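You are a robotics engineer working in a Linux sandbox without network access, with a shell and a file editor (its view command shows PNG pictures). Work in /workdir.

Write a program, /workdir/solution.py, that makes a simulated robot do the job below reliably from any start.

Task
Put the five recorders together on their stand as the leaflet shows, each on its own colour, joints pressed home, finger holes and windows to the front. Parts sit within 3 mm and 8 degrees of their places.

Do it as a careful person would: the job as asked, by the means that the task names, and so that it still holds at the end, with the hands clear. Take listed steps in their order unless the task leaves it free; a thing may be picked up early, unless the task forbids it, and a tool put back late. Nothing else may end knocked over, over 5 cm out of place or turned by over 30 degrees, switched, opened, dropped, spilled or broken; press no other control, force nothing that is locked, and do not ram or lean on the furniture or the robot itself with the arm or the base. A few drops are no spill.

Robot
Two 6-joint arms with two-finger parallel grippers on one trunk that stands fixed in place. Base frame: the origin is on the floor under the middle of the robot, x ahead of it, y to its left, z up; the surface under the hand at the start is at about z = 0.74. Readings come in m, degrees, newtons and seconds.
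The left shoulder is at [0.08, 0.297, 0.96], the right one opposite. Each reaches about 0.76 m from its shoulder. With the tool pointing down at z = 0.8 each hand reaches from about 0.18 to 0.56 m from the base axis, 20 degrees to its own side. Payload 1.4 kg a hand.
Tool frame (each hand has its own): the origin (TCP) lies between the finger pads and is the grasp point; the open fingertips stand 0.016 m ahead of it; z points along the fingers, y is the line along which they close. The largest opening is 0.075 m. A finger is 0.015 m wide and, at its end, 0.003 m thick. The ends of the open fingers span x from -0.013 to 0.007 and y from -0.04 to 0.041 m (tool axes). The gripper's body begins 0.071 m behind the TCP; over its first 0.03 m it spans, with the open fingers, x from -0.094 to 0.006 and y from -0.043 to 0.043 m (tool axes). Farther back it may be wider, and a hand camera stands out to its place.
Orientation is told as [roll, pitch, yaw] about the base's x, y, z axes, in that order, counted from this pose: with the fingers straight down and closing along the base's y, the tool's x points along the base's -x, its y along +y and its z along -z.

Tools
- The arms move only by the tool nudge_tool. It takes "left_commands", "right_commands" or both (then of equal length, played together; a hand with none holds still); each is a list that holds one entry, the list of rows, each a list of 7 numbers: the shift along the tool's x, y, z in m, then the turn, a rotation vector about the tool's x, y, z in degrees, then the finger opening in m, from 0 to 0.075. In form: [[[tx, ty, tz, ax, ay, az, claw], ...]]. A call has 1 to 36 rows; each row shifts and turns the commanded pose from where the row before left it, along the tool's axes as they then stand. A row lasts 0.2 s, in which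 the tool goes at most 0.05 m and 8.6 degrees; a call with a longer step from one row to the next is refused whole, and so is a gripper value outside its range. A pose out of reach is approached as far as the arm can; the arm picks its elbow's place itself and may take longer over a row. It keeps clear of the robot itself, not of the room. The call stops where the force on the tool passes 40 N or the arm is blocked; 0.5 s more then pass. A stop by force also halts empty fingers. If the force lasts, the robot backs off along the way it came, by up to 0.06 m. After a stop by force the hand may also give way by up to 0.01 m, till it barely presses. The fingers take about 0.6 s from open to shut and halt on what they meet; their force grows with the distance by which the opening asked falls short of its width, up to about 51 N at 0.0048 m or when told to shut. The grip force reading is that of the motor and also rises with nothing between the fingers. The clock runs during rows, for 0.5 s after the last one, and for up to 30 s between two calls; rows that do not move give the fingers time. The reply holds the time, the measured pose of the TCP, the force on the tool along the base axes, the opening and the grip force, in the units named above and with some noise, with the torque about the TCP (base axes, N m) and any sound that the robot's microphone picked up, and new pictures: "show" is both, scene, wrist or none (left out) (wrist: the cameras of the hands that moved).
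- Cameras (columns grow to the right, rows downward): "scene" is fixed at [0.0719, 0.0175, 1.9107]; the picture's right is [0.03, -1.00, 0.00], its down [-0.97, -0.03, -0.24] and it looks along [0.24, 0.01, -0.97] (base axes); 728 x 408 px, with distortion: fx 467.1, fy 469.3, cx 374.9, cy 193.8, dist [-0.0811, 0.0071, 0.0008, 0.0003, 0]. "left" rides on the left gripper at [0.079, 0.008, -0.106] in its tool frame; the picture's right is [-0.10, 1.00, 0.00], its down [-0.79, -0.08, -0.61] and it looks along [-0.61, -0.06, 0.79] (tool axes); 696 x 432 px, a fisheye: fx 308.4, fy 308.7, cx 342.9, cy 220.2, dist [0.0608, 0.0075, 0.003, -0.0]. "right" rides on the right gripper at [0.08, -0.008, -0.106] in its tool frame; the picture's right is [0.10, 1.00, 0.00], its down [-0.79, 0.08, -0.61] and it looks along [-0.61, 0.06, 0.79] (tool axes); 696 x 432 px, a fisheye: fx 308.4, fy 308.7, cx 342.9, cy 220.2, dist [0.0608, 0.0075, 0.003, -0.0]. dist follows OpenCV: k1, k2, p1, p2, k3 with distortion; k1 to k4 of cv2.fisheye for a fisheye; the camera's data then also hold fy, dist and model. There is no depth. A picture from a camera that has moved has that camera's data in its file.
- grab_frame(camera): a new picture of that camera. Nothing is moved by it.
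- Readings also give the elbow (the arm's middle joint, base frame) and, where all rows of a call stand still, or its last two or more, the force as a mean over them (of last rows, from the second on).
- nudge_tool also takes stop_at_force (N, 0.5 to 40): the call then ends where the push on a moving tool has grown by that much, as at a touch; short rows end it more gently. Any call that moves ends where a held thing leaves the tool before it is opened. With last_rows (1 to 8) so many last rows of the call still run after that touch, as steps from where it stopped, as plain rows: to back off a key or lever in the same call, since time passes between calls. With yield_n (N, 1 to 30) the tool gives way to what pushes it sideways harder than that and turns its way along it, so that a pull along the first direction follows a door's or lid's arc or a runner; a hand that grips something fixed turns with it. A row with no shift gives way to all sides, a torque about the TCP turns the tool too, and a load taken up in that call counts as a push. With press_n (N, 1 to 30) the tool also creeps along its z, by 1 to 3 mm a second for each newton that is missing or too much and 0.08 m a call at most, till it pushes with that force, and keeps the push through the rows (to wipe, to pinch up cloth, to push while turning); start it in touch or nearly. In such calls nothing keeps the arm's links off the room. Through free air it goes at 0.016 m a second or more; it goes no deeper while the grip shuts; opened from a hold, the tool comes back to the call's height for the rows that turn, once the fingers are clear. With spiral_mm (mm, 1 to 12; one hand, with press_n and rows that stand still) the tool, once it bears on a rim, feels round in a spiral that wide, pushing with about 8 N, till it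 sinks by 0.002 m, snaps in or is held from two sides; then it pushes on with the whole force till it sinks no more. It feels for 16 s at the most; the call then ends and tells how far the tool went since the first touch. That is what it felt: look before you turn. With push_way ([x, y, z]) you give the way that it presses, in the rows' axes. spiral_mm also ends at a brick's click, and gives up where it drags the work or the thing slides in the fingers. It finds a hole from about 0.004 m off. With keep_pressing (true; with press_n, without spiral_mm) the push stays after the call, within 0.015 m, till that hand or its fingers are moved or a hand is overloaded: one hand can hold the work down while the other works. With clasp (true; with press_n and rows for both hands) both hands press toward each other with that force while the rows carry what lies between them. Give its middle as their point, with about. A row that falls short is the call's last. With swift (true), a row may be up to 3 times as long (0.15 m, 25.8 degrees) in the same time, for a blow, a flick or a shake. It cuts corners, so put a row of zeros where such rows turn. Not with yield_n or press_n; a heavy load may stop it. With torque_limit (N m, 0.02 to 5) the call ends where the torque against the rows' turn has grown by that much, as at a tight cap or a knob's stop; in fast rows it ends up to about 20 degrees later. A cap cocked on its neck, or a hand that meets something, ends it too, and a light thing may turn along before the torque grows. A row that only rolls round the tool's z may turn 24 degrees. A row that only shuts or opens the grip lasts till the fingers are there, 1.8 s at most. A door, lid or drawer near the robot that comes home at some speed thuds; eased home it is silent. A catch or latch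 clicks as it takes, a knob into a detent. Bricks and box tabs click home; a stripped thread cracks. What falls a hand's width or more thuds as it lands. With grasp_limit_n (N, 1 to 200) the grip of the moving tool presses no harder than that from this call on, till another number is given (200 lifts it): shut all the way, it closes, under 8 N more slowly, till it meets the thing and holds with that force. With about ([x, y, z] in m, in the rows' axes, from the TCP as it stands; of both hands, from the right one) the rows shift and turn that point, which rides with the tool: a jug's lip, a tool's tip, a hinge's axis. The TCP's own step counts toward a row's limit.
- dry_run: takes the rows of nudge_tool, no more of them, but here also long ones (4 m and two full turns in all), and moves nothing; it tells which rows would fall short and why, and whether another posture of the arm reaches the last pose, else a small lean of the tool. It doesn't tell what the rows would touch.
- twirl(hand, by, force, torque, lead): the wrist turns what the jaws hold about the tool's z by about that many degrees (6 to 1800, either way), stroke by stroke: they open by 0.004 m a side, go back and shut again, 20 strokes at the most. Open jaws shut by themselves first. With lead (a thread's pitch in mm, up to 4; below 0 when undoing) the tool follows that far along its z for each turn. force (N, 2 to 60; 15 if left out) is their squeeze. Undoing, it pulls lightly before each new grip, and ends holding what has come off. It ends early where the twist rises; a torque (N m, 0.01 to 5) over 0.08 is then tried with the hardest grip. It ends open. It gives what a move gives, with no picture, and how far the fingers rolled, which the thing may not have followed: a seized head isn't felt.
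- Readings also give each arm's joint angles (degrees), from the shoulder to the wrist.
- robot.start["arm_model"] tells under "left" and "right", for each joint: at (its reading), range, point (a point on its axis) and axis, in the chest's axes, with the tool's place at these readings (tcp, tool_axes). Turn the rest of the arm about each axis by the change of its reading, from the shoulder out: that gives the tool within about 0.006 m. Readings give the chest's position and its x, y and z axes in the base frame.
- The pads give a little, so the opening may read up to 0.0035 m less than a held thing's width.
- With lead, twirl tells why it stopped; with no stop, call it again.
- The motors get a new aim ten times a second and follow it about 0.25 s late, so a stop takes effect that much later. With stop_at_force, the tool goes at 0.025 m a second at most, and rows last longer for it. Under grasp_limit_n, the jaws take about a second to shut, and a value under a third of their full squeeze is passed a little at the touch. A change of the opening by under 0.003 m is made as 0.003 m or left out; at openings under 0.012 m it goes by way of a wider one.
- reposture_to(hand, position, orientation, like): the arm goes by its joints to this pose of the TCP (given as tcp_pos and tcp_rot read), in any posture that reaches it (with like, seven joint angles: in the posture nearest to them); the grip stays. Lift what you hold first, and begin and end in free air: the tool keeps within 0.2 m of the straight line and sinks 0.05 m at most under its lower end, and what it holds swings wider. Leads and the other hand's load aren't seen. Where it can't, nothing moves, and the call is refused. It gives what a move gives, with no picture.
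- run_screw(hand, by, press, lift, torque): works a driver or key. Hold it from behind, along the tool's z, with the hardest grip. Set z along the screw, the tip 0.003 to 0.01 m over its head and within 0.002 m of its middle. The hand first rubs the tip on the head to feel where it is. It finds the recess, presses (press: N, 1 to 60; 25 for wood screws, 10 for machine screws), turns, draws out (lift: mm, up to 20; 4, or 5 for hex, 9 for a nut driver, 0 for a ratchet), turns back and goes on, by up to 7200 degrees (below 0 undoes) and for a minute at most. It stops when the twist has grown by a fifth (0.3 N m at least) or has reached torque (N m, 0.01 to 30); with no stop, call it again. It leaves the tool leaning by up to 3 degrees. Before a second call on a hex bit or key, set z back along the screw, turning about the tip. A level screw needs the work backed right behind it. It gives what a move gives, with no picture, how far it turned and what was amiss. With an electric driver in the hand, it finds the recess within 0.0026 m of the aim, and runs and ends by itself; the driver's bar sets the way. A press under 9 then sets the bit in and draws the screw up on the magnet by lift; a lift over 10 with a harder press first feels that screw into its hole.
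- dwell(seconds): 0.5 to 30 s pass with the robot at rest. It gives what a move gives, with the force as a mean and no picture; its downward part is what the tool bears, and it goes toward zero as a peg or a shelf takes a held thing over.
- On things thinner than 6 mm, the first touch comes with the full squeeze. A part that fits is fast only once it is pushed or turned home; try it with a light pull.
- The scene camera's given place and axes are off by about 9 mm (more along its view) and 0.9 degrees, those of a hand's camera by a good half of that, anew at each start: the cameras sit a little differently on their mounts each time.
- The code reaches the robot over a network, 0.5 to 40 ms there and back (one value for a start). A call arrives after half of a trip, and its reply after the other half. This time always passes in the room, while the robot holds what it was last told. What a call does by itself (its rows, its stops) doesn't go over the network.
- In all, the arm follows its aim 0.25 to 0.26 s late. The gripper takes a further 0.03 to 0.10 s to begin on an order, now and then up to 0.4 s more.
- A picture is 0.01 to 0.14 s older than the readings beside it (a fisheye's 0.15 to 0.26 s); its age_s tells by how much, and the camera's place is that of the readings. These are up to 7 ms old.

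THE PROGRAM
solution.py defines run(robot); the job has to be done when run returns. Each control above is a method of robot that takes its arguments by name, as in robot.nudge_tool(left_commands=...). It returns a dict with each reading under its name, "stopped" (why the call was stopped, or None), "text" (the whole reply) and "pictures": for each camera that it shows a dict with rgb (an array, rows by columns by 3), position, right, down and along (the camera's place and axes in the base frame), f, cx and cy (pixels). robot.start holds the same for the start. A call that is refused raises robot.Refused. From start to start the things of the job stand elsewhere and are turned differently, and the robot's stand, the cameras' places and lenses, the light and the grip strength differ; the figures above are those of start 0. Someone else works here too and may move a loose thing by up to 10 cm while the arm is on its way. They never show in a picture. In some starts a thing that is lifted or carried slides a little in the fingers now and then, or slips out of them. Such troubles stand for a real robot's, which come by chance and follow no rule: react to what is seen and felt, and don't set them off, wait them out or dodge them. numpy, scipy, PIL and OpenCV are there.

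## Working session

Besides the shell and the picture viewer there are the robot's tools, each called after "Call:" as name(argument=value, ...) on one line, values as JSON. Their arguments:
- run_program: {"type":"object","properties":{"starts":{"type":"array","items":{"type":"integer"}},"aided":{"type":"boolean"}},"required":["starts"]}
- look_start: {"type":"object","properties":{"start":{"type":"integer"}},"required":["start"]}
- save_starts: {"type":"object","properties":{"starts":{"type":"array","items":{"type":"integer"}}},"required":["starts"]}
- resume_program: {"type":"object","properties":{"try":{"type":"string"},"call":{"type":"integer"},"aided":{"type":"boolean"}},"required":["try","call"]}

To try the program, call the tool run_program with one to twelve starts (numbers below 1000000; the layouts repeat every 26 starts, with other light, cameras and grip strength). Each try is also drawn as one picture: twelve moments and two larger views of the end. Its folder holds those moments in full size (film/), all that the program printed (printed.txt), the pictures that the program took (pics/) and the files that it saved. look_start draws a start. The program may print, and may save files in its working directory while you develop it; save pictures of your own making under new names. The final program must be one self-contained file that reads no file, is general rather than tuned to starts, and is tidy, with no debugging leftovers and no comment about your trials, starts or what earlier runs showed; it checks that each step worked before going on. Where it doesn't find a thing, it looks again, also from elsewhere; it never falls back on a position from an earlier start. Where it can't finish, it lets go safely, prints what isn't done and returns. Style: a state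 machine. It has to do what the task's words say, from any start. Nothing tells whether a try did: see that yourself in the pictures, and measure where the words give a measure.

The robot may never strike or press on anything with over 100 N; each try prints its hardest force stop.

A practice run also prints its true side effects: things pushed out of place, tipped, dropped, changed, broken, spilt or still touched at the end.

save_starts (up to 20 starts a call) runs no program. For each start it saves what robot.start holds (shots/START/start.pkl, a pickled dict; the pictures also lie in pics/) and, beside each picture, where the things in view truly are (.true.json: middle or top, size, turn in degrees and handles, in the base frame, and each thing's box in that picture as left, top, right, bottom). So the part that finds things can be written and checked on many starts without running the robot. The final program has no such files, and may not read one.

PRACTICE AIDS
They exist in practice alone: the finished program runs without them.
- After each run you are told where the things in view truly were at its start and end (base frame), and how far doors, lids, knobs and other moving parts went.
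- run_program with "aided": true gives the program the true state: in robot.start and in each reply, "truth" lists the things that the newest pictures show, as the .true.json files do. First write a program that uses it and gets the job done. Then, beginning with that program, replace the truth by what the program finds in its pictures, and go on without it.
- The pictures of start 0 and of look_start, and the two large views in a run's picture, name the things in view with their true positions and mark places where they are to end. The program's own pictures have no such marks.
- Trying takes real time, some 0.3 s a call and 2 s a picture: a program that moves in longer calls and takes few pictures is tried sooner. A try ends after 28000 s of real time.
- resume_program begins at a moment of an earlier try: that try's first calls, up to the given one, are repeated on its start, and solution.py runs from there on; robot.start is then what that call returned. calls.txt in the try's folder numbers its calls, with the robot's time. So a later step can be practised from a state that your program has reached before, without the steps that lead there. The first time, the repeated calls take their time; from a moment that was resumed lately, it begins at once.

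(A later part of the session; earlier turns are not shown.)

```bash
cd /workdir && ls && ls src dev && wc -l src/*.py
```

```text
__pycache__
dev
mem.txt
pics
runs
shots
solution.py
src
start0
store
dev:
a.png
a.txt
a1.py
a2.py
a2_038_start50.pkl
a3.py
a4.py
a5.py
a6.py
a7.py
a8.py
a9.py
arm_exp.py
b.png
b.txt
b1.py
b2.py
b3.py
b4.py
b47.png
b5.py
base0.py
base1.py
base2.py
cache
cal0.py
cal1.py
cal2.py
cal3.py
cal4.py
cal_exp.py
crop.py
data.py
dense24.pkl
e1.py
e2.py
e3.py
e4.py
e5.py
e6.py
e7.py
ed.py
exp10.py
exp11.py
exp12.py
exp3.py
exp4.py
exp5.py
exp6.py
exp7.py
exp8.py
exp9.py
feet.pkl
gs.py
harness.py
id1.py
id2.py
id3.py
info16.pkl
info24.pkl
info7.pkl
infoS.pkl
infoT10.pkl
infoT12.pkl
infoT13.pkl
infoT16.pkl
infoT18.pkl
infoT21.pkl
infoT22.pkl
infoT24.pkl
infoT27.pkl
infoT28.pkl
infoT29.pkl
infoT30.pkl
infoT31.pkl
infoT7.pkl
infoT8.pkl
infoX42.pkl
infoX50.pkl
ins.py
ins2.py
jobs
kin0.py
kin1.py
l1.sh
lay.png
lay.py
lead.pkl
lg.sh
lib.py
mk.sh
mkcal0.py
mkcal1.py
mkjobs.py
mkset.py
mock.py
mont.py
mv.py
names.py
o1
o2
old.py
p1.py
p10.py
p11.py
p12.py
p2.py
p3.py
p4.py
p5.py
p6.py
p7.py
p8.py
p9.py
pic.py
plot.py
poses.py
q1.py
q10.py
q11.py
q12.py
q13.py
q2.py
q3.py
q4.py
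q5.py
q6.py
q7.py
q8.py
q9.py
r1.py
r2.py
r3.py
r4.py
r5.py
r6.py
r7.py
res.pkl
sfm.py
sheet.py
sheet0.png
sheet1.png
sheet2.png
simscene.py
sl.py
slips.pkl
sm.py
smoke.py
smoke0.py
src_bak1
src_bak2
src_bak3
src_bak4
src_good1
src_good2
src_good3
sweep.py
t5.py
t6.py
t_cal.py
t_cal2.py
t_cal3.py
t_cal4.py
t_face.py
t_face2.py
t_find.py
t_find2.py
t_plan.py
t_prof.py
tr.py
tri.py
tri2.py
u1.py
u2.py
u3.py
u4.py
u5.py
u6.py
u7.py
u8.py
u9.py
v1.py
v2.py
v3.py
v4.py
v5.py
v6.py
v7.py
v8.py
v9.py
view1.py
view2.py
view3.py
view4.py
view5.py
vis.py
w1.py
w2.py
w3.py
w4.py
w5.py
w6.py
w7.py
w8.py
w9.py
x1.py
x2.py
x3.py
y1.py
y10.py
y11.py
y12.py
y13.py
y14.py
y15.py
y2.py
y3.py
y4.py
y5.py
y6.py
y7.py
y8.py
y9.py
y9_0.pkl
y9_1.pkl
z1.py
z2.py
z3.py
z4.py
z5.py
z6.py
z7.py

src:
00_head.py
10_geometry.py
15_parts.py
20_arm.py
25_rig.py
30_view.py
35_calibration.py
40_fitting.py
45_search.py
50_scene.py
55_room.py
60_plan.py
70_pilot.py
80_job.py
    13 src/00_head.py
   162 src/10_geometry.py
   140 src/15_parts.py
   195 src/20_arm.py
   141 src/25_rig.py
    80 src/30_view.py
   126 src/35_calibration.py
   185 src/40_fitting.py
    82 src/45_search.py
   316 src/50_scene.py
   127 src/55_room.py
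   223 src/60_plan.py
    70 src/70_pilot.py
   420 src/80_job.py
  2280 total
```

```bash
cd /workdir && cat src/00_head.py src/10_geometry.py src/15_parts.py src/20_arm.py src/25_rig.py
```

```text
"""Puts five recorders together on their stand."""
import itertools
from collections import Counter, defaultdict
from contextlib import suppress
from dataclasses import dataclass, replace

import cv2
import numpy as np
from scipy import sparse
from scipy.ndimage import gaussian_filter1d, maximum_filter1d, minimum_filter1d
from scipy.sparse.csgraph import connected_components
from scipy.spatial.distance import cdist
from scipy.spatial.transform import Rotation


# ------------------------------------------------------------------ geometry

X, Y, Z = np.eye(3)
DEG = np.pi / 180
TABLE = 0.74
DICE = np.random.default_rng(0)


def unit(v):
    return v / (np.linalg.norm(v, axis=-1, keepdims=True) + 1e-12)


def wrap(angle):
    return (angle + np.pi) % (2 * np.pi) - np.pi


def shortfall(value, least, plenty):
    """A cost that grows from 0 at plenty to 1 at the least, and is infinite below that."""
    return np.where(value >= least, np.minimum((value - plenty) / (plenty - least), 0) ** 2, np.inf)


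def turn(axis, angle):
    """Rotation matrices about the x, y or z axis (0, 1, 2)."""
    cos, sin = np.cos(angle), np.sin(angle)
    i, j = (axis + 1) % 3, (axis + 2) % 3
    out = np.zeros(np.shape(angle) + (3, 3))
    out[..., axis, axis] = 1
    out[..., i, i] = out[..., j, j] = cos
    out[..., i, j], out[..., j, i] = -sin, sin
    return out


def frame(position=(0, 0, 0), rotation=np.eye(3)):
    """Poses as 4 x 4 matrices."""
    out = np.zeros(np.broadcast_shapes(np.shape(position)[:-1], np.shape(rotation)[:-2]) + (4, 4))
    out[..., :3, :3], out[..., :3, 3], out[..., 3, 3] = rotation, position, 1
    return out


def twist(six):
    """The pose made of a shift and a rotation vector."""
    six = np.asarray(six, float)
    return frame(six[..., :3], Rotation.from_rotvec(six[..., 3:]).as_matrix())


def untwist(pose):
    return np.concatenate([pose[..., :3, 3], Rotation.from_matrix(pose[..., :3, :3]).as_rotvec()], -1)


def inverse(pose):
    back = np.swapaxes(pose[..., :3, :3], -1, -2)
    return frame(-(back @ pose[..., :3, 3:])[..., 0], back)


def carry(pose, points):
    """Points given in a pose's axes, told in the axes that the pose is told in."""
    points = np.asarray(points, float)
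    if points.ndim == 1:
        return pose[..., :3, :3] @ points + pose[..., :3, 3]
    return points @ np.swapaxes(pose[..., :3, :3], -1, -2) + pose[..., None, :3, 3]


def about(point, angle):
    """The motion that turns about the upright line through a point."""
    return frame(point, turn(2, angle)) @ frame(-point)


def yaw(pose):
    return np.arctan2(pose[1, 0], pose[0, 0])


def distance(a, b):
    """How far one pose is shifted and turned from another."""
    return np.linalg.norm(untwist(inverse(a) @ b).reshape(2, 3), axis=1)


def hand_axes(heading, lean, roll=0.0):
    """Tool axes for fingers that lean from straight down towards a heading."""
    return turn(2, heading) @ turn(1, np.pi - lean) @ turn(2, roll)


class Solid:
    """A box, widened by a radius round its z axis: so also a cylinder."""

    def __init__(self, pose, half, radius=0.0):
        self.pose, self.half, self.radius = pose, np.asarray(half), radius
        self.extent = np.abs(pose[:3, :3]) @ (self.half + [radius, radius, 0])

    def near(self, points, margin):
        (x, y, z), reach = self.pose[:3, 3], self.extent + margin
        return ((np.abs(points[..., 0] - x) < reach[0]) & (np.abs(points[..., 1] - y) < reach[1])
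                & (np.abs(points[..., 2] - z) < reach[2]))

    def distance(self, points):
        x, y, z = np.moveaxis(np.abs((points - self.pose[:3, 3]) @ self.pose[:3, :3]) - self.half, -1, 0)
        flat = np.where((x > 0) & (y > 0), np.hypot(x, y), np.maximum(x, y)) - self.radius
        return np.where((flat > 0) & (z > 0), np.hypot(flat, z), np.maximum(flat, z))


# ---------------------------------------------------------------- kinematics

LINKS = np.array([[0, 0, 0], [0.02, 0, 0], [0, 0, 0.264], [-0.06, 0, 0.245],
                  [0, 0, 0.0737], [0, 0, 0], [0.0439, 0, 0.1665]])
JOINT_AXES = (2, 1, 1, 1, 0, 2)
JOINT_LOW = np.array([-148, -88, 16, -88, -88, -118]) * DEG
JOINT_HIGH = np.array([148, 118, 175, 88, 88, 118]) * DEG
STIFFNESS = np.array([80.0, 80, 80, 10, 10, 10])            # N m / rad


def chain(angles):
    """Joint origins, joint axes and the tool's pose, in the axes of the arm's base."""
    rotation, point = np.eye(3), np.zeros(np.shape(angles)[:-1] + (3,))
    origins, axes = [], []
    for joint, axis in enumerate(JOINT_AXES):
        point = point + rotation @ LINKS[joint]
        rotation = rotation @ turn(axis, angles[..., joint])
        origins.append(point)
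        axes.append(rotation[..., axis])
    return np.stack(origins, -2), np.stack(axes, -2), frame(point + rotation @ LINKS[6], rotation)


def joint_angles(tool):
    """The angles that give a tool pose in the axes of the arm's base; nan where out of reach."""
    wrist = carry(tool, -LINKS[6])
    swing = np.arctan2(wrist[..., 1], wrist[..., 0])
    local = turn(2, -swing) @ tool[..., :3, :3]
    pitch = np.arctan2(local[..., 0, 2], local[..., 2, 2]) % (2 * np.pi)
    out = np.hypot(wrist[..., 0], wrist[..., 1]) - LINKS[1, 0] - LINKS[4, 2] * np.sin(pitch)
    up = wrist[..., 2] - LINKS[4, 2] * np.cos(pitch)
    upper, fore = LINKS[2, 2], np.linalg.norm(LINKS[3])
    with np.errstate(invalid="ignore"):
        bend = np.arccos((out ** 2 + up ** 2 - upper ** 2 - fore ** 2) / (2 * upper * fore))
    shoulder = np.arctan2(out, up) - np.arctan2(fore * np.sin(bend), upper + fore * np.cos(bend))
    elbow = bend + np.arctan2(-LINKS[3, 0], LINKS[3, 2])
    return np.stack([swing, shoulder, elbow, pitch - shoulder - elbow,
                     np.arcsin(np.clip(-local[..., 1, 2], -1, 1)),
                     np.arctan2(local[..., 1, 0], local[..., 1, 1])], -1)


def joint_margin(angles):
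    """How far the nearest joint is from its limit; negative where out of reach."""
    return np.nan_to_num(np.minimum(angles - JOINT_LOW, JOINT_HIGH - angles), nan=-1.0).min(-1)


def outreach(angles):
    """How far the wrist is ahead of the first joint's axis."""
    return (chain(angles)[0][..., 4, :] * turn(2, angles[..., 0])[..., 0]).sum(-1)


def weight_torque(angles):
    """The torque of the arm's own weight about each joint."""
    origins, axes, tool = chain(angles)
    at, ahead = np.moveaxis(origins, -2, 0), tool[..., :3, 2]
    masses = [(1.47, (at[1] + at[2]) / 2), (0.98, (at[2] + at[3]) / 2), (0.47, 0.3 * at[3] + 0.7 * at[4]),
              (0.40, at[4] + 0.02 * ahead), (0.70, at[4] + 0.075 * ahead)]
    torque = np.zeros(np.shape(angles))
    for link, (mass, middle) in enumerate(masses, 2):
        moment = np.cross(middle[..., None, :] - origins, -9.81 * mass * Z)
        torque[..., :link] += (moment * axes).sum(-1)[..., :link]
    return torque


# --------------------------------------------------------------------- parts

COLOURS = ("red", "cream", "brown", "blue", "green")
KINDS = ("seat", "foot", "body", "head")
SMALL = ("red", "green")
SMALL_SCALE = (0.766, 0.875)                                      # in length and in girth
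OWN, IVORY, WOOD, DARK = range(4)

# Height and radius in mm, and the paint of the stretch that follows.
PROFILES = {
    "seat": [(0, 24.2, OWN), (0, 3.8, WOOD), (40.5, 3.8, WOOD), (42.3, 3.2, WOOD), (43, 1, WOOD)],
    "foot": [(0, 6, OWN), (0, 15.9, IVORY), (3.5, 15.8, OWN), (10, 13.2, OWN), (20, 10.6, OWN), (30, 9.7, OWN),
             (35, 9.8, OWN), (42, 11, OWN), (50, 12.8, OWN), (56, 13.25, OWN), (62, 12.55, OWN), (66, 11.8, OWN),
             (66, 7.7, DARK)],
    "body": [(0, 5, WOOD), (0, 7.5, WOOD), (13.5, 7.5, OWN), (13.5, 9.7, OWN), (141.5, 11.5, OWN),
             (141.5, 8.75, WOOD), (159, 8.75, WOOD), (159, 6, DARK)],
    "head": [(0, 9, OWN), (0, 13.7, OWN), (5.3, 15.3, IVORY), (11.3, 15.3, OWN), (26, 12.2, OWN), (81, 12.75, OWN),
             (86, 15.15, IVORY), (89.8, 15.2, OWN), (98, 14.5, OWN), (105, 13.4, OWN), (112, 12, OWN),
             (122, 9.7, OWN), (122, 4.5, OWN)]}
BEAK = [(90, -16), (98, -14.5), (105, -6.5), (112, 0.3), (122, 4.5)]      # height, and where the cut-away back lies

# Holes and windows: height in mm, angle from the front in degrees, half height and half width in mm.
MARKS = {
    "seat": [],
    "foot": [(45.3, -15, 1.5, 1.5), (45.3, 15, 1.5, 1.5)],
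    "body": [(28.4, 0, 2, 2), (48.2, 0, 2.8, 2.8), (66.3, 0, 2.1, 2.1), (85.3, 0, 2.6, 2.6), (103.3, 0, 2.6, 2.6),
             (121.5, 0, 2.3, 2.3), (130, 180, 2.3, 2.3)],
    "head": [(77, 0, 2.3, 4.7)]}
RECESS = (0.0003, 0.009)                                          # how deep a window lies, and how long its shadow is
NESTS = {"seat": 0, "foot": 52.5, "body": 141.5, "head": 0}       # height at which the next part's lower end sits
AROUND = np.arange(48) * np.pi / 24


class Shape:
    """A turned shape: the origin is at its lower end, z points up it and x to its front."""

    def __init__(self, kind, small):
        long, wide = np.multiply(SMALL_SCALE if small else (1, 1), 0.001)
        self.heights, self.radii, paints = np.transpose(PROFILES[kind]) * [[long], [wide], [1]]
        if kind == "seat":
            self.radii *= 0.001 / wide
        self.length, self.radius, self.nest = self.heights[-1], self.radii[1:].max(), NESTS[kind] * long
        self.marks = np.reshape(MARKS[kind], (-1, 4)) * [long, DEG, wide, wide]
        self.beak = np.transpose(BEAK if kind == "head" else [(0, -99)]) * [[long], [wide]]
        self.paints = np.r_[DARK, paints[:-1], DARK].astype(int)
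        x = np.maximum(np.outer(self.radii, np.cos(AROUND)), np.interp(self.heights, *self.beak)[:, None])
        half = np.sqrt(np.abs(self.radii[:, None] ** 2 - x ** 2))
        self.rings = np.stack([x, np.clip(np.outer(self.radii, np.sin(AROUND)), -half, half),
                               self.heights[:, None] + 0 * x], -1)
        self.rounds = np.roll(self.rings, -1, 1) - np.roll(self.rings, 1, 1)
        self.slopes = np.diff(self.rings, axis=0)
        self.normals = unit(np.cross(self.rounds[1:] + self.rounds[:-1], self.slopes))
        bends = np.cross(unit(self.slopes[1:, 0]), unit(self.slopes[:-1, 0]))[:, 1]
        self.corners = np.r_[1, bends, 1] > 0.6

    def radius_at(self, height):
        return np.interp(height, self.heights[1:-1], self.radii[1:-1], left=0, right=0)

    def holds(self, points):
        x, y, z = np.moveaxis(points, -1, 0)
        return (np.hypot(x, y) < self.radius_at(z) - 0.0002) & (x > np.interp(z, *self.beak) + 0.0002)

    def outline(self, eye):
        """Points on the edges that an eye sees, their outward normals, and the paint just inside each."""
        facing = (self.normals * (eye - self.rings[:-1])).sum(-1)
        shown = facing > 0
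        band, spoke = np.nonzero((shown != np.roll(shown, -1, 1)) & (self.slopes[..., 2] > 0))
        counts = np.ceil(self.slopes[band, 0, 2] / 0.004).astype(int)
        share = np.concatenate([(np.arange(n) + 0.5) / n for n in counts] + [[]])[:, None]
        band, spoke = np.repeat(band, counts), np.repeat(spoke, counts)
        beside = (spoke + 1) % len(AROUND)
        mix = (facing[band, spoke] / (facing[band, spoke] - facing[band, beside]))[:, None]
        slope = self.slopes[band, spoke] * (1 - mix) + self.slopes[band, beside] * mix
        flanks = self.rings[band, spoke] * (1 - mix) + self.rings[band, beside] * mix + share * slope
        slope = np.where(shown[band, spoke, None], slope, -slope)

        shown = np.vstack([shown[:1], shown, shown[-1:]])
        below, above = self.paints[:-1, None], self.paints[1:, None]
        edge = np.where(self.corners[:, None], shown[:-1] | shown[1:], shown[:-1] & shown[1:] & (below != above))
        ring, spoke = np.nonzero(edge & (np.arange(len(AROUND)) % 2 == 0) & (np.abs(self.rounds).sum(-1) > 0.001))
        lower = (shown[:-1] & (~shown[1:] | (below <= above)))[ring, spoke]
        rounds = np.where(lower[:, None], -1, 1) * self.rounds[ring, spoke]

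        points, along = np.vstack([flanks, self.rings[ring, spoke]]), np.vstack([slope, rounds])
        paints = self.paints[np.r_[band + 1, ring + 1 - lower]]
        sight = unit(eye - points)
        normals = np.cross(unit(along), sight)
        hidden = self.holds(points + np.geomspace(0.002, 0.06, 9)[:, None, None] * sight).any(0)
        keep = ~hidden & (np.linalg.norm(normals, axis=1) > 0.35)
        return points[keep], unit(normals[keep]), paints[keep]


@dataclass(eq=False)
class Part:
    """A piece of a recorder, or its seat on the stand."""
    colour: str
    kind: str
    shape: Shape
    place: np.ndarray = None          # its pose; while it is held, in the tool's axes
    holder: "Arm" = None
    faced: bool = False               # whether it is known where its holes or window are
    sure: bool = False                # whether they have been seen squarely since it was last put down
    joined: bool = False              # whether it has been pressed home on the part below
    doubt: np.ndarray = 0.0           # till it is faced: what has spoken against each side being its front

    def __str__(self):
        return f"{self.colour} {self.kind}"

    @property
    def pose(self):
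        return self.holder.tool @ self.place if self.holder else self.place

    def pose_in(self, view):
        return view.tools[self.holder] @ self.place if self.holder else self.place

    def point(self, share):
        """The point of its axis at this share of its length."""
        return carry(self.pose, share * self.shape.length * Z)

    @property
    def upright(self):
        return self.pose[2, 2] > 0.9

    @property
    def solid(self):
        radius = self.shape.radius_at(0.01) if self.kind == "seat" else self.shape.radius
        return Solid(self.pose @ frame(self.shape.length / 2 * Z), self.shape.length / 2 * Z, radius)

    @property
    def bottom(self):
        return carry(self.pose, self.shape.rings)[..., 2].min()


STAND_SIZE = np.array([0.09, 0.38, 0.0243])
BOARD_SIZE = np.array([0.184, 0.124, 0.016])
BOARD_PEG = 0.028
LEAFLET_MARGINS = [[-0.001, -0.025, -0.057], [0.007, 0.022, 0.017]]       # round its print
SEATS = np.outer(np.arange(-2, 3), 0.074 * Y)                     # in the stand's axes


# ---------------------------------------------------------------------- arms

MISREADING = np.array([1.0, 0.45, 0.4, 3.0, 3.0, 3.0]) * DEG      # spread of the joints' zero errors
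SKEW_LIMIT = 8.3 * DEG                                            # most that a joint turns to make up for them
FLEX = np.array([0.039, 0.041, 0.029, 0.21, 0.29, 0.25]) * DEG    # per N m, between motor and link
BACKLASH = np.array([0.16, 0.07, 0.05, 0.06, 0.11, 0.06]) * DEG
FRICTION = np.array([0.45, 0.65, 1.05, 1.05, 0.9, 0.9]) * DEG     # lead at which a joint slides
FRICTION_BY_LOAD = np.array([0, 0.1, 0, 0.2, 0, 0]) * DEG         # per N m
AT_REST = ((-0.7, -0.7, -0.4, -0.4, -0.6, -0.6),                  # shares of that lead between which it stays put
< truncated lines 327-359 >
...  def __init__(self, side, start):
        self.side, self.sign = side, 1 if side == "left" else -1
        self.shoulder = np.array([0.06, 0.3 * self.sign, 0.96])
        self.base = frame(self.shoulder)
        self.offset, self.skew, self.flex, self.backlash = np.zeros(6), np.zeros(6), FLEX, BACKLASH
        self.aim = self.plain_angles(start["arm_model"][side]["at"])
        self.command, self.opening = chain(self.aim)[2], start[side + "_grip_width"]
        self.adrift = True                                        # whether the robot's command may differ from ours
        self.trail = []                                           # the corners of its last route, backwards
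        self.extra_lead = np.zeros((2, 6))                        # learnt, for falling and rising angles
        picture = start["pictures"][side]
        axes = Rotation.from_matrix(np.column_stack([picture[k] for k in ("right", "down", "along")]))
        self.mount = inverse(self.pose(self.aim)) @ frame(picture["position"], axes.as_matrix())
        self.lens = np.array([picture["f"], picture["fy"], picture["cx"], picture["cy"], *picture["dist"][:3]])
        self.gains = np.ones(3, np.float32)
        self.read(start)

    def plain_angles(self, degrees):
        angles = np.array(degrees)[[0, 1, 3, 4, 5, 6]] * DEG - [0, 0, 0, 0, np.pi / 2, 0]
        return angles * [-self.sign, 1, 1, 1, -self.sign, -self.sign]

    def read(self, reply):
        """Takes in a reply; the tool's place sharpens the rounded joint readings."""
        rough = self.plain_angles(reply[self.side + "_joint angles"])
        origins, axes, tool = chain(rough)
        rates = np.vstack([np.cross(axes, tool[:3, 3] - origins).T, 0.2 * np.eye(6)])
        gaps = np.r_[reply[self.side + "_tcp_pos"] - self.shoulder - tool[:3, 3], np.zeros(6)]
        self.reading = rough + np.linalg.lstsq(rates, gaps, rcond=None)[0]
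        self.width = reply[self.side + "_grip_width"]

    def misreading(self, aim):
        """How far the motors stand from their readings: by zero errors, and by what moves the tool through a skew."""
        origins, axes, _ = chain(aim)
        screws = np.concatenate([np.cross(origins, axes), axes], -1)
        more = np.linalg.solve(screws @ np.swapaxes(screws, -1, -2) + 5e-5 * np.eye(6), screws @ self.skew[:, None])
        return self.offset + more[..., 0] / np.maximum(np.abs(more).max(-2) / SKEW_LIMIT, 1)

    def reading_at(self, motors, rounds=5):
        reading = motors - self.offset
        for _ in range(rounds):
            reading = motors - self.misreading(reading)
        return reading

    def give(self, angles, lead):
        """How far the links lag behind the motors."""
        torque = STIFFNESS * lead - weight_torque(angles)
        return self.flex * torque + self.backlash * np.tanh(torque / 0.1)

    def true_angles(self, reading, aim):
        motors = reading + self.misreading(aim)
        return motors - self.give(motors, aim - reading)

    @property
    def angles(self):
        return self.true_angles(self.reading, self.aim)

    @property
    def tool(self):
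        return self.pose(self.angles)

    def pose(self, angles):
        return self.base @ chain(angles)[2]

    def solve(self, tool):
        return joint_angles(inverse(self.base) @ tool)

    def posture(self, x, y, z, heading, lean, roll):
        """The angles for a pose told for the left arm, in m and degrees; mirrored for the right one."""
        axes = hand_axes(self.sign * heading * DEG, lean * DEG, self.sign * roll * DEG)
        return self.solve(frame((x, self.sign * y, z), axes))

    def margin(self, angles):
        return joint_margin(self.reading_at(angles))

    def strain(self, angles):
        """A cost for postures near a joint's limit or a dead point; infinite for those that won't do."""
        reading = self.reading_at(angles, 1)
        return (shortfall(np.minimum(joint_margin(reading), joint_margin(angles) + 2 * DEG), 4 * DEG, 20 * DEG)
                + shortfall(outreach(reading), 0.06, 0.15)
                + shortfall(np.minimum(reading, angles)[..., 2], 22 * DEG, 60 * DEG))

    def rates(self, angles, point):
        """How fast a point that rides with the tool moves with each joint (3 x 6)."""
        origins, axes, _ = chain(angles)
        levers = point[..., None, :] - carry(self.base, origins)
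        return np.swapaxes(np.cross(axes @ self.base[:3, :3].T, levers), -1, -2)

    def landing(self, tip, height):
        """Where a point of the tool comes to a height if only the shoulder turns, and how each joint shifts that."""
        point = carry(self.tool, tip)
        rates = self.rates(self.angles, point)
        way = rates[:, 1] / rates[2, 1]
        return point + way * (height - point[2]), rates - np.outer(way, rates[2])

    def levelled(self, angles, tip, height):
        """These angles, with the shoulder turned so that a point of the tool is at a height."""
        point = carry(self.pose(angles), tip)
        return angles + np.eye(6)[1] * (height - point[2]) / self.rates(angles, point)[2, 1]

    def balls(self, angles, opening):
        """Middles of the balls that enclose hand and arm."""
        origins, axes, tool = chain(angles)
        at = np.moveaxis(origins[..., None, :], -3, 0)
        hand = carry(tool, HAND[:, :3] + np.outer(HAND_SIDE, Y) * opening / 2)
        limbs = [at[3], (at[3] + at[4]) / 2 - 0.01 * axes[..., 4:5, :], at[4] - 0.066 * axes[..., 4:5, :],
                 at[2] + (at[3] - at[2]) * LIMB_STEPS * 0.85, at[1] + (at[2] - at[1]) * LIMB_STEPS]
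        return carry(self.base, np.concatenate([hand] + limbs, -2))

    def lead(self, angles, way):
        """How far the aim must run ahead for each joint to slide (way = 1 or -1) or to rest (between)."""
        friction = FRICTION + FRICTION_BY_LOAD * np.abs(weight_torque(angles))
        return self.extra_lead.mean(0) + way * (friction + np.diff(self.extra_lead, axis=0)[0] / 2)

    def aim_at(self, angles, lead):
        return self.reading_at(angles + self.give(angles, lead) + lead)

    def aims_along(self, path):
        """Aims that draw the joints along a path in spite of their friction."""
        at, aims = self.angles, []
        middle = self.lead(at, 0)
        way = np.clip((self.aim - self.reading - middle) / (self.lead(at, 1) - middle), *AT_REST)
        for angles in path:
            moves = np.abs(angles - at) > 0.06 * DEG
            way, at = np.where(moves, np.sign(angles - at), way), np.where(moves, angles, at)
            aims.append(self.aim_at(at, self.lead(at, way)))
        return aims

    def aim_to_push(self, angles, force):
        """The aim at which the tool stays where it is and exerts a force."""
        torque = force @ self.rates(angles, self.pose(angles)[..., :3, 3])
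        return self.aim_at(angles, self.lead(angles, 0) + torque / STIFFNESS)

    def learn_lead(self, last_stretch):
        """Learns from the lead that is left after a free move."""
        way = np.sign(last_stretch)
        surprise = np.clip(self.aim - self.reading - self.lead(self.angles, way), -0.6 * DEG, 0.6 * DEG)
        self.extra_lead[(way > 0) * 1, np.arange(6)] += 0.25 * surprise * (np.abs(last_stretch) > 2 * DEG)

    def stations(self, aims):
        """These aims, with as many put in between as make each step fit in a row."""
        stations = [self.aim]
        for aim in aims:
            count = int((distance(chain(stations[-1])[2], chain(aim)[2]) / [ROW_SHIFT, ROW_TURN]).max()) + 1
            stations += list(np.linspace(stations[-1], aim, count + 1)[1:])
        return stations[1:]

    def row_to(self, aim):
        """The row for nudge_tool that moves the command on to an aim, rounded as the robot rounds it."""
        step = untwist(inverse(self.command) @ chain(aim)[2])
        shift, turned = step[:3].round(4), (step[3:] / DEG).round(2)
        self.aim, self.command = aim, self.command @ twist([*shift, *turned * DEG])
        return [*shift.tolist(), *turned.tolist(), float(self.opening)]


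class Hitch(Exception):
    """A step did not go as planned."""


class Baulk(Hitch):
    """The robot has held back, to keep clear of itself."""


class Rig:
    """Both arms and the link to the robot."""

    def __init__(self, robot):
        self.robot = robot
        self.arms = [Arm("left", robot.start), Arm("right", robot.start)]
        self.heard = ""

    def other(self, arm):
        return self.arms[arm is self.arms[0]]

    def drive(self, aims, show="none"):
        """Plays a list of aims for each arm given, together; returns the last reply."""
        stations = {arm: arm.stations(way) for arm, way in aims.items()}
        length = max(map(len, stations.values()))
        for first in range(0, length, ROWS):
            numbers = range(first, min(first + ROWS, length))
            commands = {arm.side + "_commands": [[arm.row_to(way[min(n, len(way) - 1)]) for n in numbers]]
                        for arm, way in stations.items()}
            reply = self.robot.nudge_tool(**commands, show=show if numbers.stop == length else "none")
            self.read(reply)
            baulk = "; ".join(f"{key}: {reply[key]}" for key in reply if "out of reach" in key or "would meet" in key)
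            if reply["stopped"] or baulk:
                for arm in self.arms:
                    self.anchor(arm)
                raise Hitch(reply["stopped"]) if reply["stopped"] else Baulk(baulk)
        return reply

    def read(self, reply):
        self.heard += str(reply.get("heard", ""))
        for arm in self.arms:
            arm.read(reply)

    def anchor(self, arm):
        """Sets the command to a known pose, after the robot has changed it by itself."""
        arm.aim = np.clip(arm.reading, JOINT_LOW + DEG, JOINT_HIGH - DEG)
        tool, down = chain(arm.aim)[2], hand_axes(0.0, 0.0)
        position = (arm.shoulder + tool[:3, 3]).round(4)
        angles = Rotation.from_matrix(tool[:3, :3] @ down.T).as_euler("xyz", degrees=True).round(1)
        axes = Rotation.from_euler("xyz", angles, degrees=True).as_matrix() @ down
        arm.command, arm.adrift = frame(position - arm.shoulder, axes), True
        with suppress(self.robot.Refused):
            self.read(self.robot.reposture_to(hand=arm.side, position=position.tolist(), orientation=angles.tolist()))
            arm.adrift = False

    def glide(self, routes):
        """Moves arms through free air by way of the given joint angles, easing in and out."""
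        aims, last_stretch = {}, {}
        for arm, route in routes.items():
            corners = np.array([arm.angles, *route])
            arm.trail = corners[-2::-1]
            fine = np.vstack([np.linspace(a, b, 20) for a, b in zip(corners, corners[1:])])
            tools = arm.pose(fine)
            steps = np.linalg.norm(untwist(inverse(tools[:-1]) @ tools[1:]).reshape(-1, 2, 3), axis=2)
            clock = np.r_[0, np.cumsum((steps / [ROW_SHIFT, ROW_TURN]).max(1) + 1e-9)]
            count = int(clock[-1] * 1.05) + 3
            pace = np.minimum(np.minimum(np.arange(1, count + 1), np.arange(count, 0, -1)), 3)
            ticks = np.cumsum(pace) / pace.sum() * clock[-1]
            path = list(np.column_stack([np.interp(ticks, clock, joint) for joint in fine.T]))
            aims[arm], last_stretch[arm] = arm.aims_along(path + path[-1:] * 2), corners[-1] - corners[-2]
        self.drive(aims)
        for arm in routes:
            arm.learn_lead(last_stretch[arm])
            if arm.adrift:
                self.anchor(arm)

    def slide(self, arm, tool, pace=0.012, urge=0.0):
        """Moves the tool in a straight line, by so much a row and easing out; returns what the joints fall short by."""
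        step = untwist(inverse(arm.tool) @ tool)
        count = int(max(np.linalg.norm(step[:3]) / pace, np.linalg.norm(step[3:]) / (4 * DEG))) + 2
        ticks = np.cumsum(np.minimum(np.arange(count, 0, -1), 3))
        path = arm.solve(arm.tool @ twist(np.outer(ticks / ticks[-1], step)))
        self.follow(arm, path + urge)
        return path[-1] - arm.angles

    def close_in(self, arm, tool):
        """Advances the fingers to a pose in stages, each making up for what the joints have fallen short by."""
        urge = np.zeros(6)
        for back in (0.024, 0, 0, 0):
            if distance(arm.tool, tool)[0] > 0.002:
                short = self.slide(arm, tool @ frame(-back * Z), 0.008, urge)
                urge += np.clip(short - np.clip(short / 2, -0.15 * DEG, 0.15 * DEG), -0.7 * DEG, 0.7 * DEG)
        if distance(arm.tool, tool)[0] > 0.007:
            raise Hitch("the hand doesn't get there")

    def follow(self, arm, path):
        """Moves through joint angles, one set a row, and lets the arm settle."""
        if arm.margin(np.array(path)).min() < 1.5 * DEG:
            raise Hitch("out of reach")
        self.drive({arm: arm.aims_along([*path, path[-1], path[-1]])})

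    def trim(self, arm, tip, goal):
        """Steers with the wrist till the shoulder alone would bring a point of the tool down on a goal.

        A joint that is eased on sticks and then jumps, so each try takes a run-up from above.
        """
        urge = np.zeros(6)
        for _ in range(10):
            spot, rates = arm.landing(tip, goal[2])
            if np.linalg.norm(goal - spot) < 0.0007:
                return
            change = np.r_[0, 0, 0, np.clip(np.linalg.solve(rates[:2, 3:5], (goal - spot)[:2]), -3 * DEG, 3 * DEG), 0]
            moves = np.linalg.norm(rates * change, axis=0) > 0.00035
            wanted = arm.angles + change * moves
            if not 0.004 < carry(arm.pose(wanted), tip)[2] - goal[2] < 0.012:
                wanted = arm.levelled(wanted, tip, goal[2] + HOVER)
            run_up = np.outer([1.5, 1.5, 0.9, 0.35, 0], np.sign(arm.rates(wanted, spot)[2]) * DEG)
            self.follow(arm, wanted + (urge + run_up) * moves)
            urge += 0.5 * (wanted - arm.angles) * moves

    def lower(self, arm, tip, height):
        """Brings a point of the tool down by the shoulder alone, gently so as not to shake other joints loose."""
        aim, = arm.aims_along([arm.levelled(arm.angles, tip, height)])
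        self.drive({arm: [*np.linspace(arm.aim, aim, 7)[1:], aim]})

    def push(self, arm, tool, force, rows=3):
        """Builds up or eases a force with the tool at a pose."""
        aim = arm.aim_to_push(arm.solve(tool), force)
        if joint_margin(aim) < 0:
            raise Hitch("can't push from here")
        self.drive({arm: [*np.linspace(arm.aim, aim, rows + 1)[1:], aim]})

    def jaws(self, arm, opening):
        arm.opening = opening
        with suppress(Baulk):
            self.drive({arm: [arm.aim] * 2})

    def look(self, *arms):
        """A view from the camera of each of these arms."""
        pictures = self.drive({arm: [arm.aim] for arm in arms}, show="wrist")["pictures"]
        return [View(pictures[arm.side]["rgb"], arm, self.arms) for arm in arms]
```

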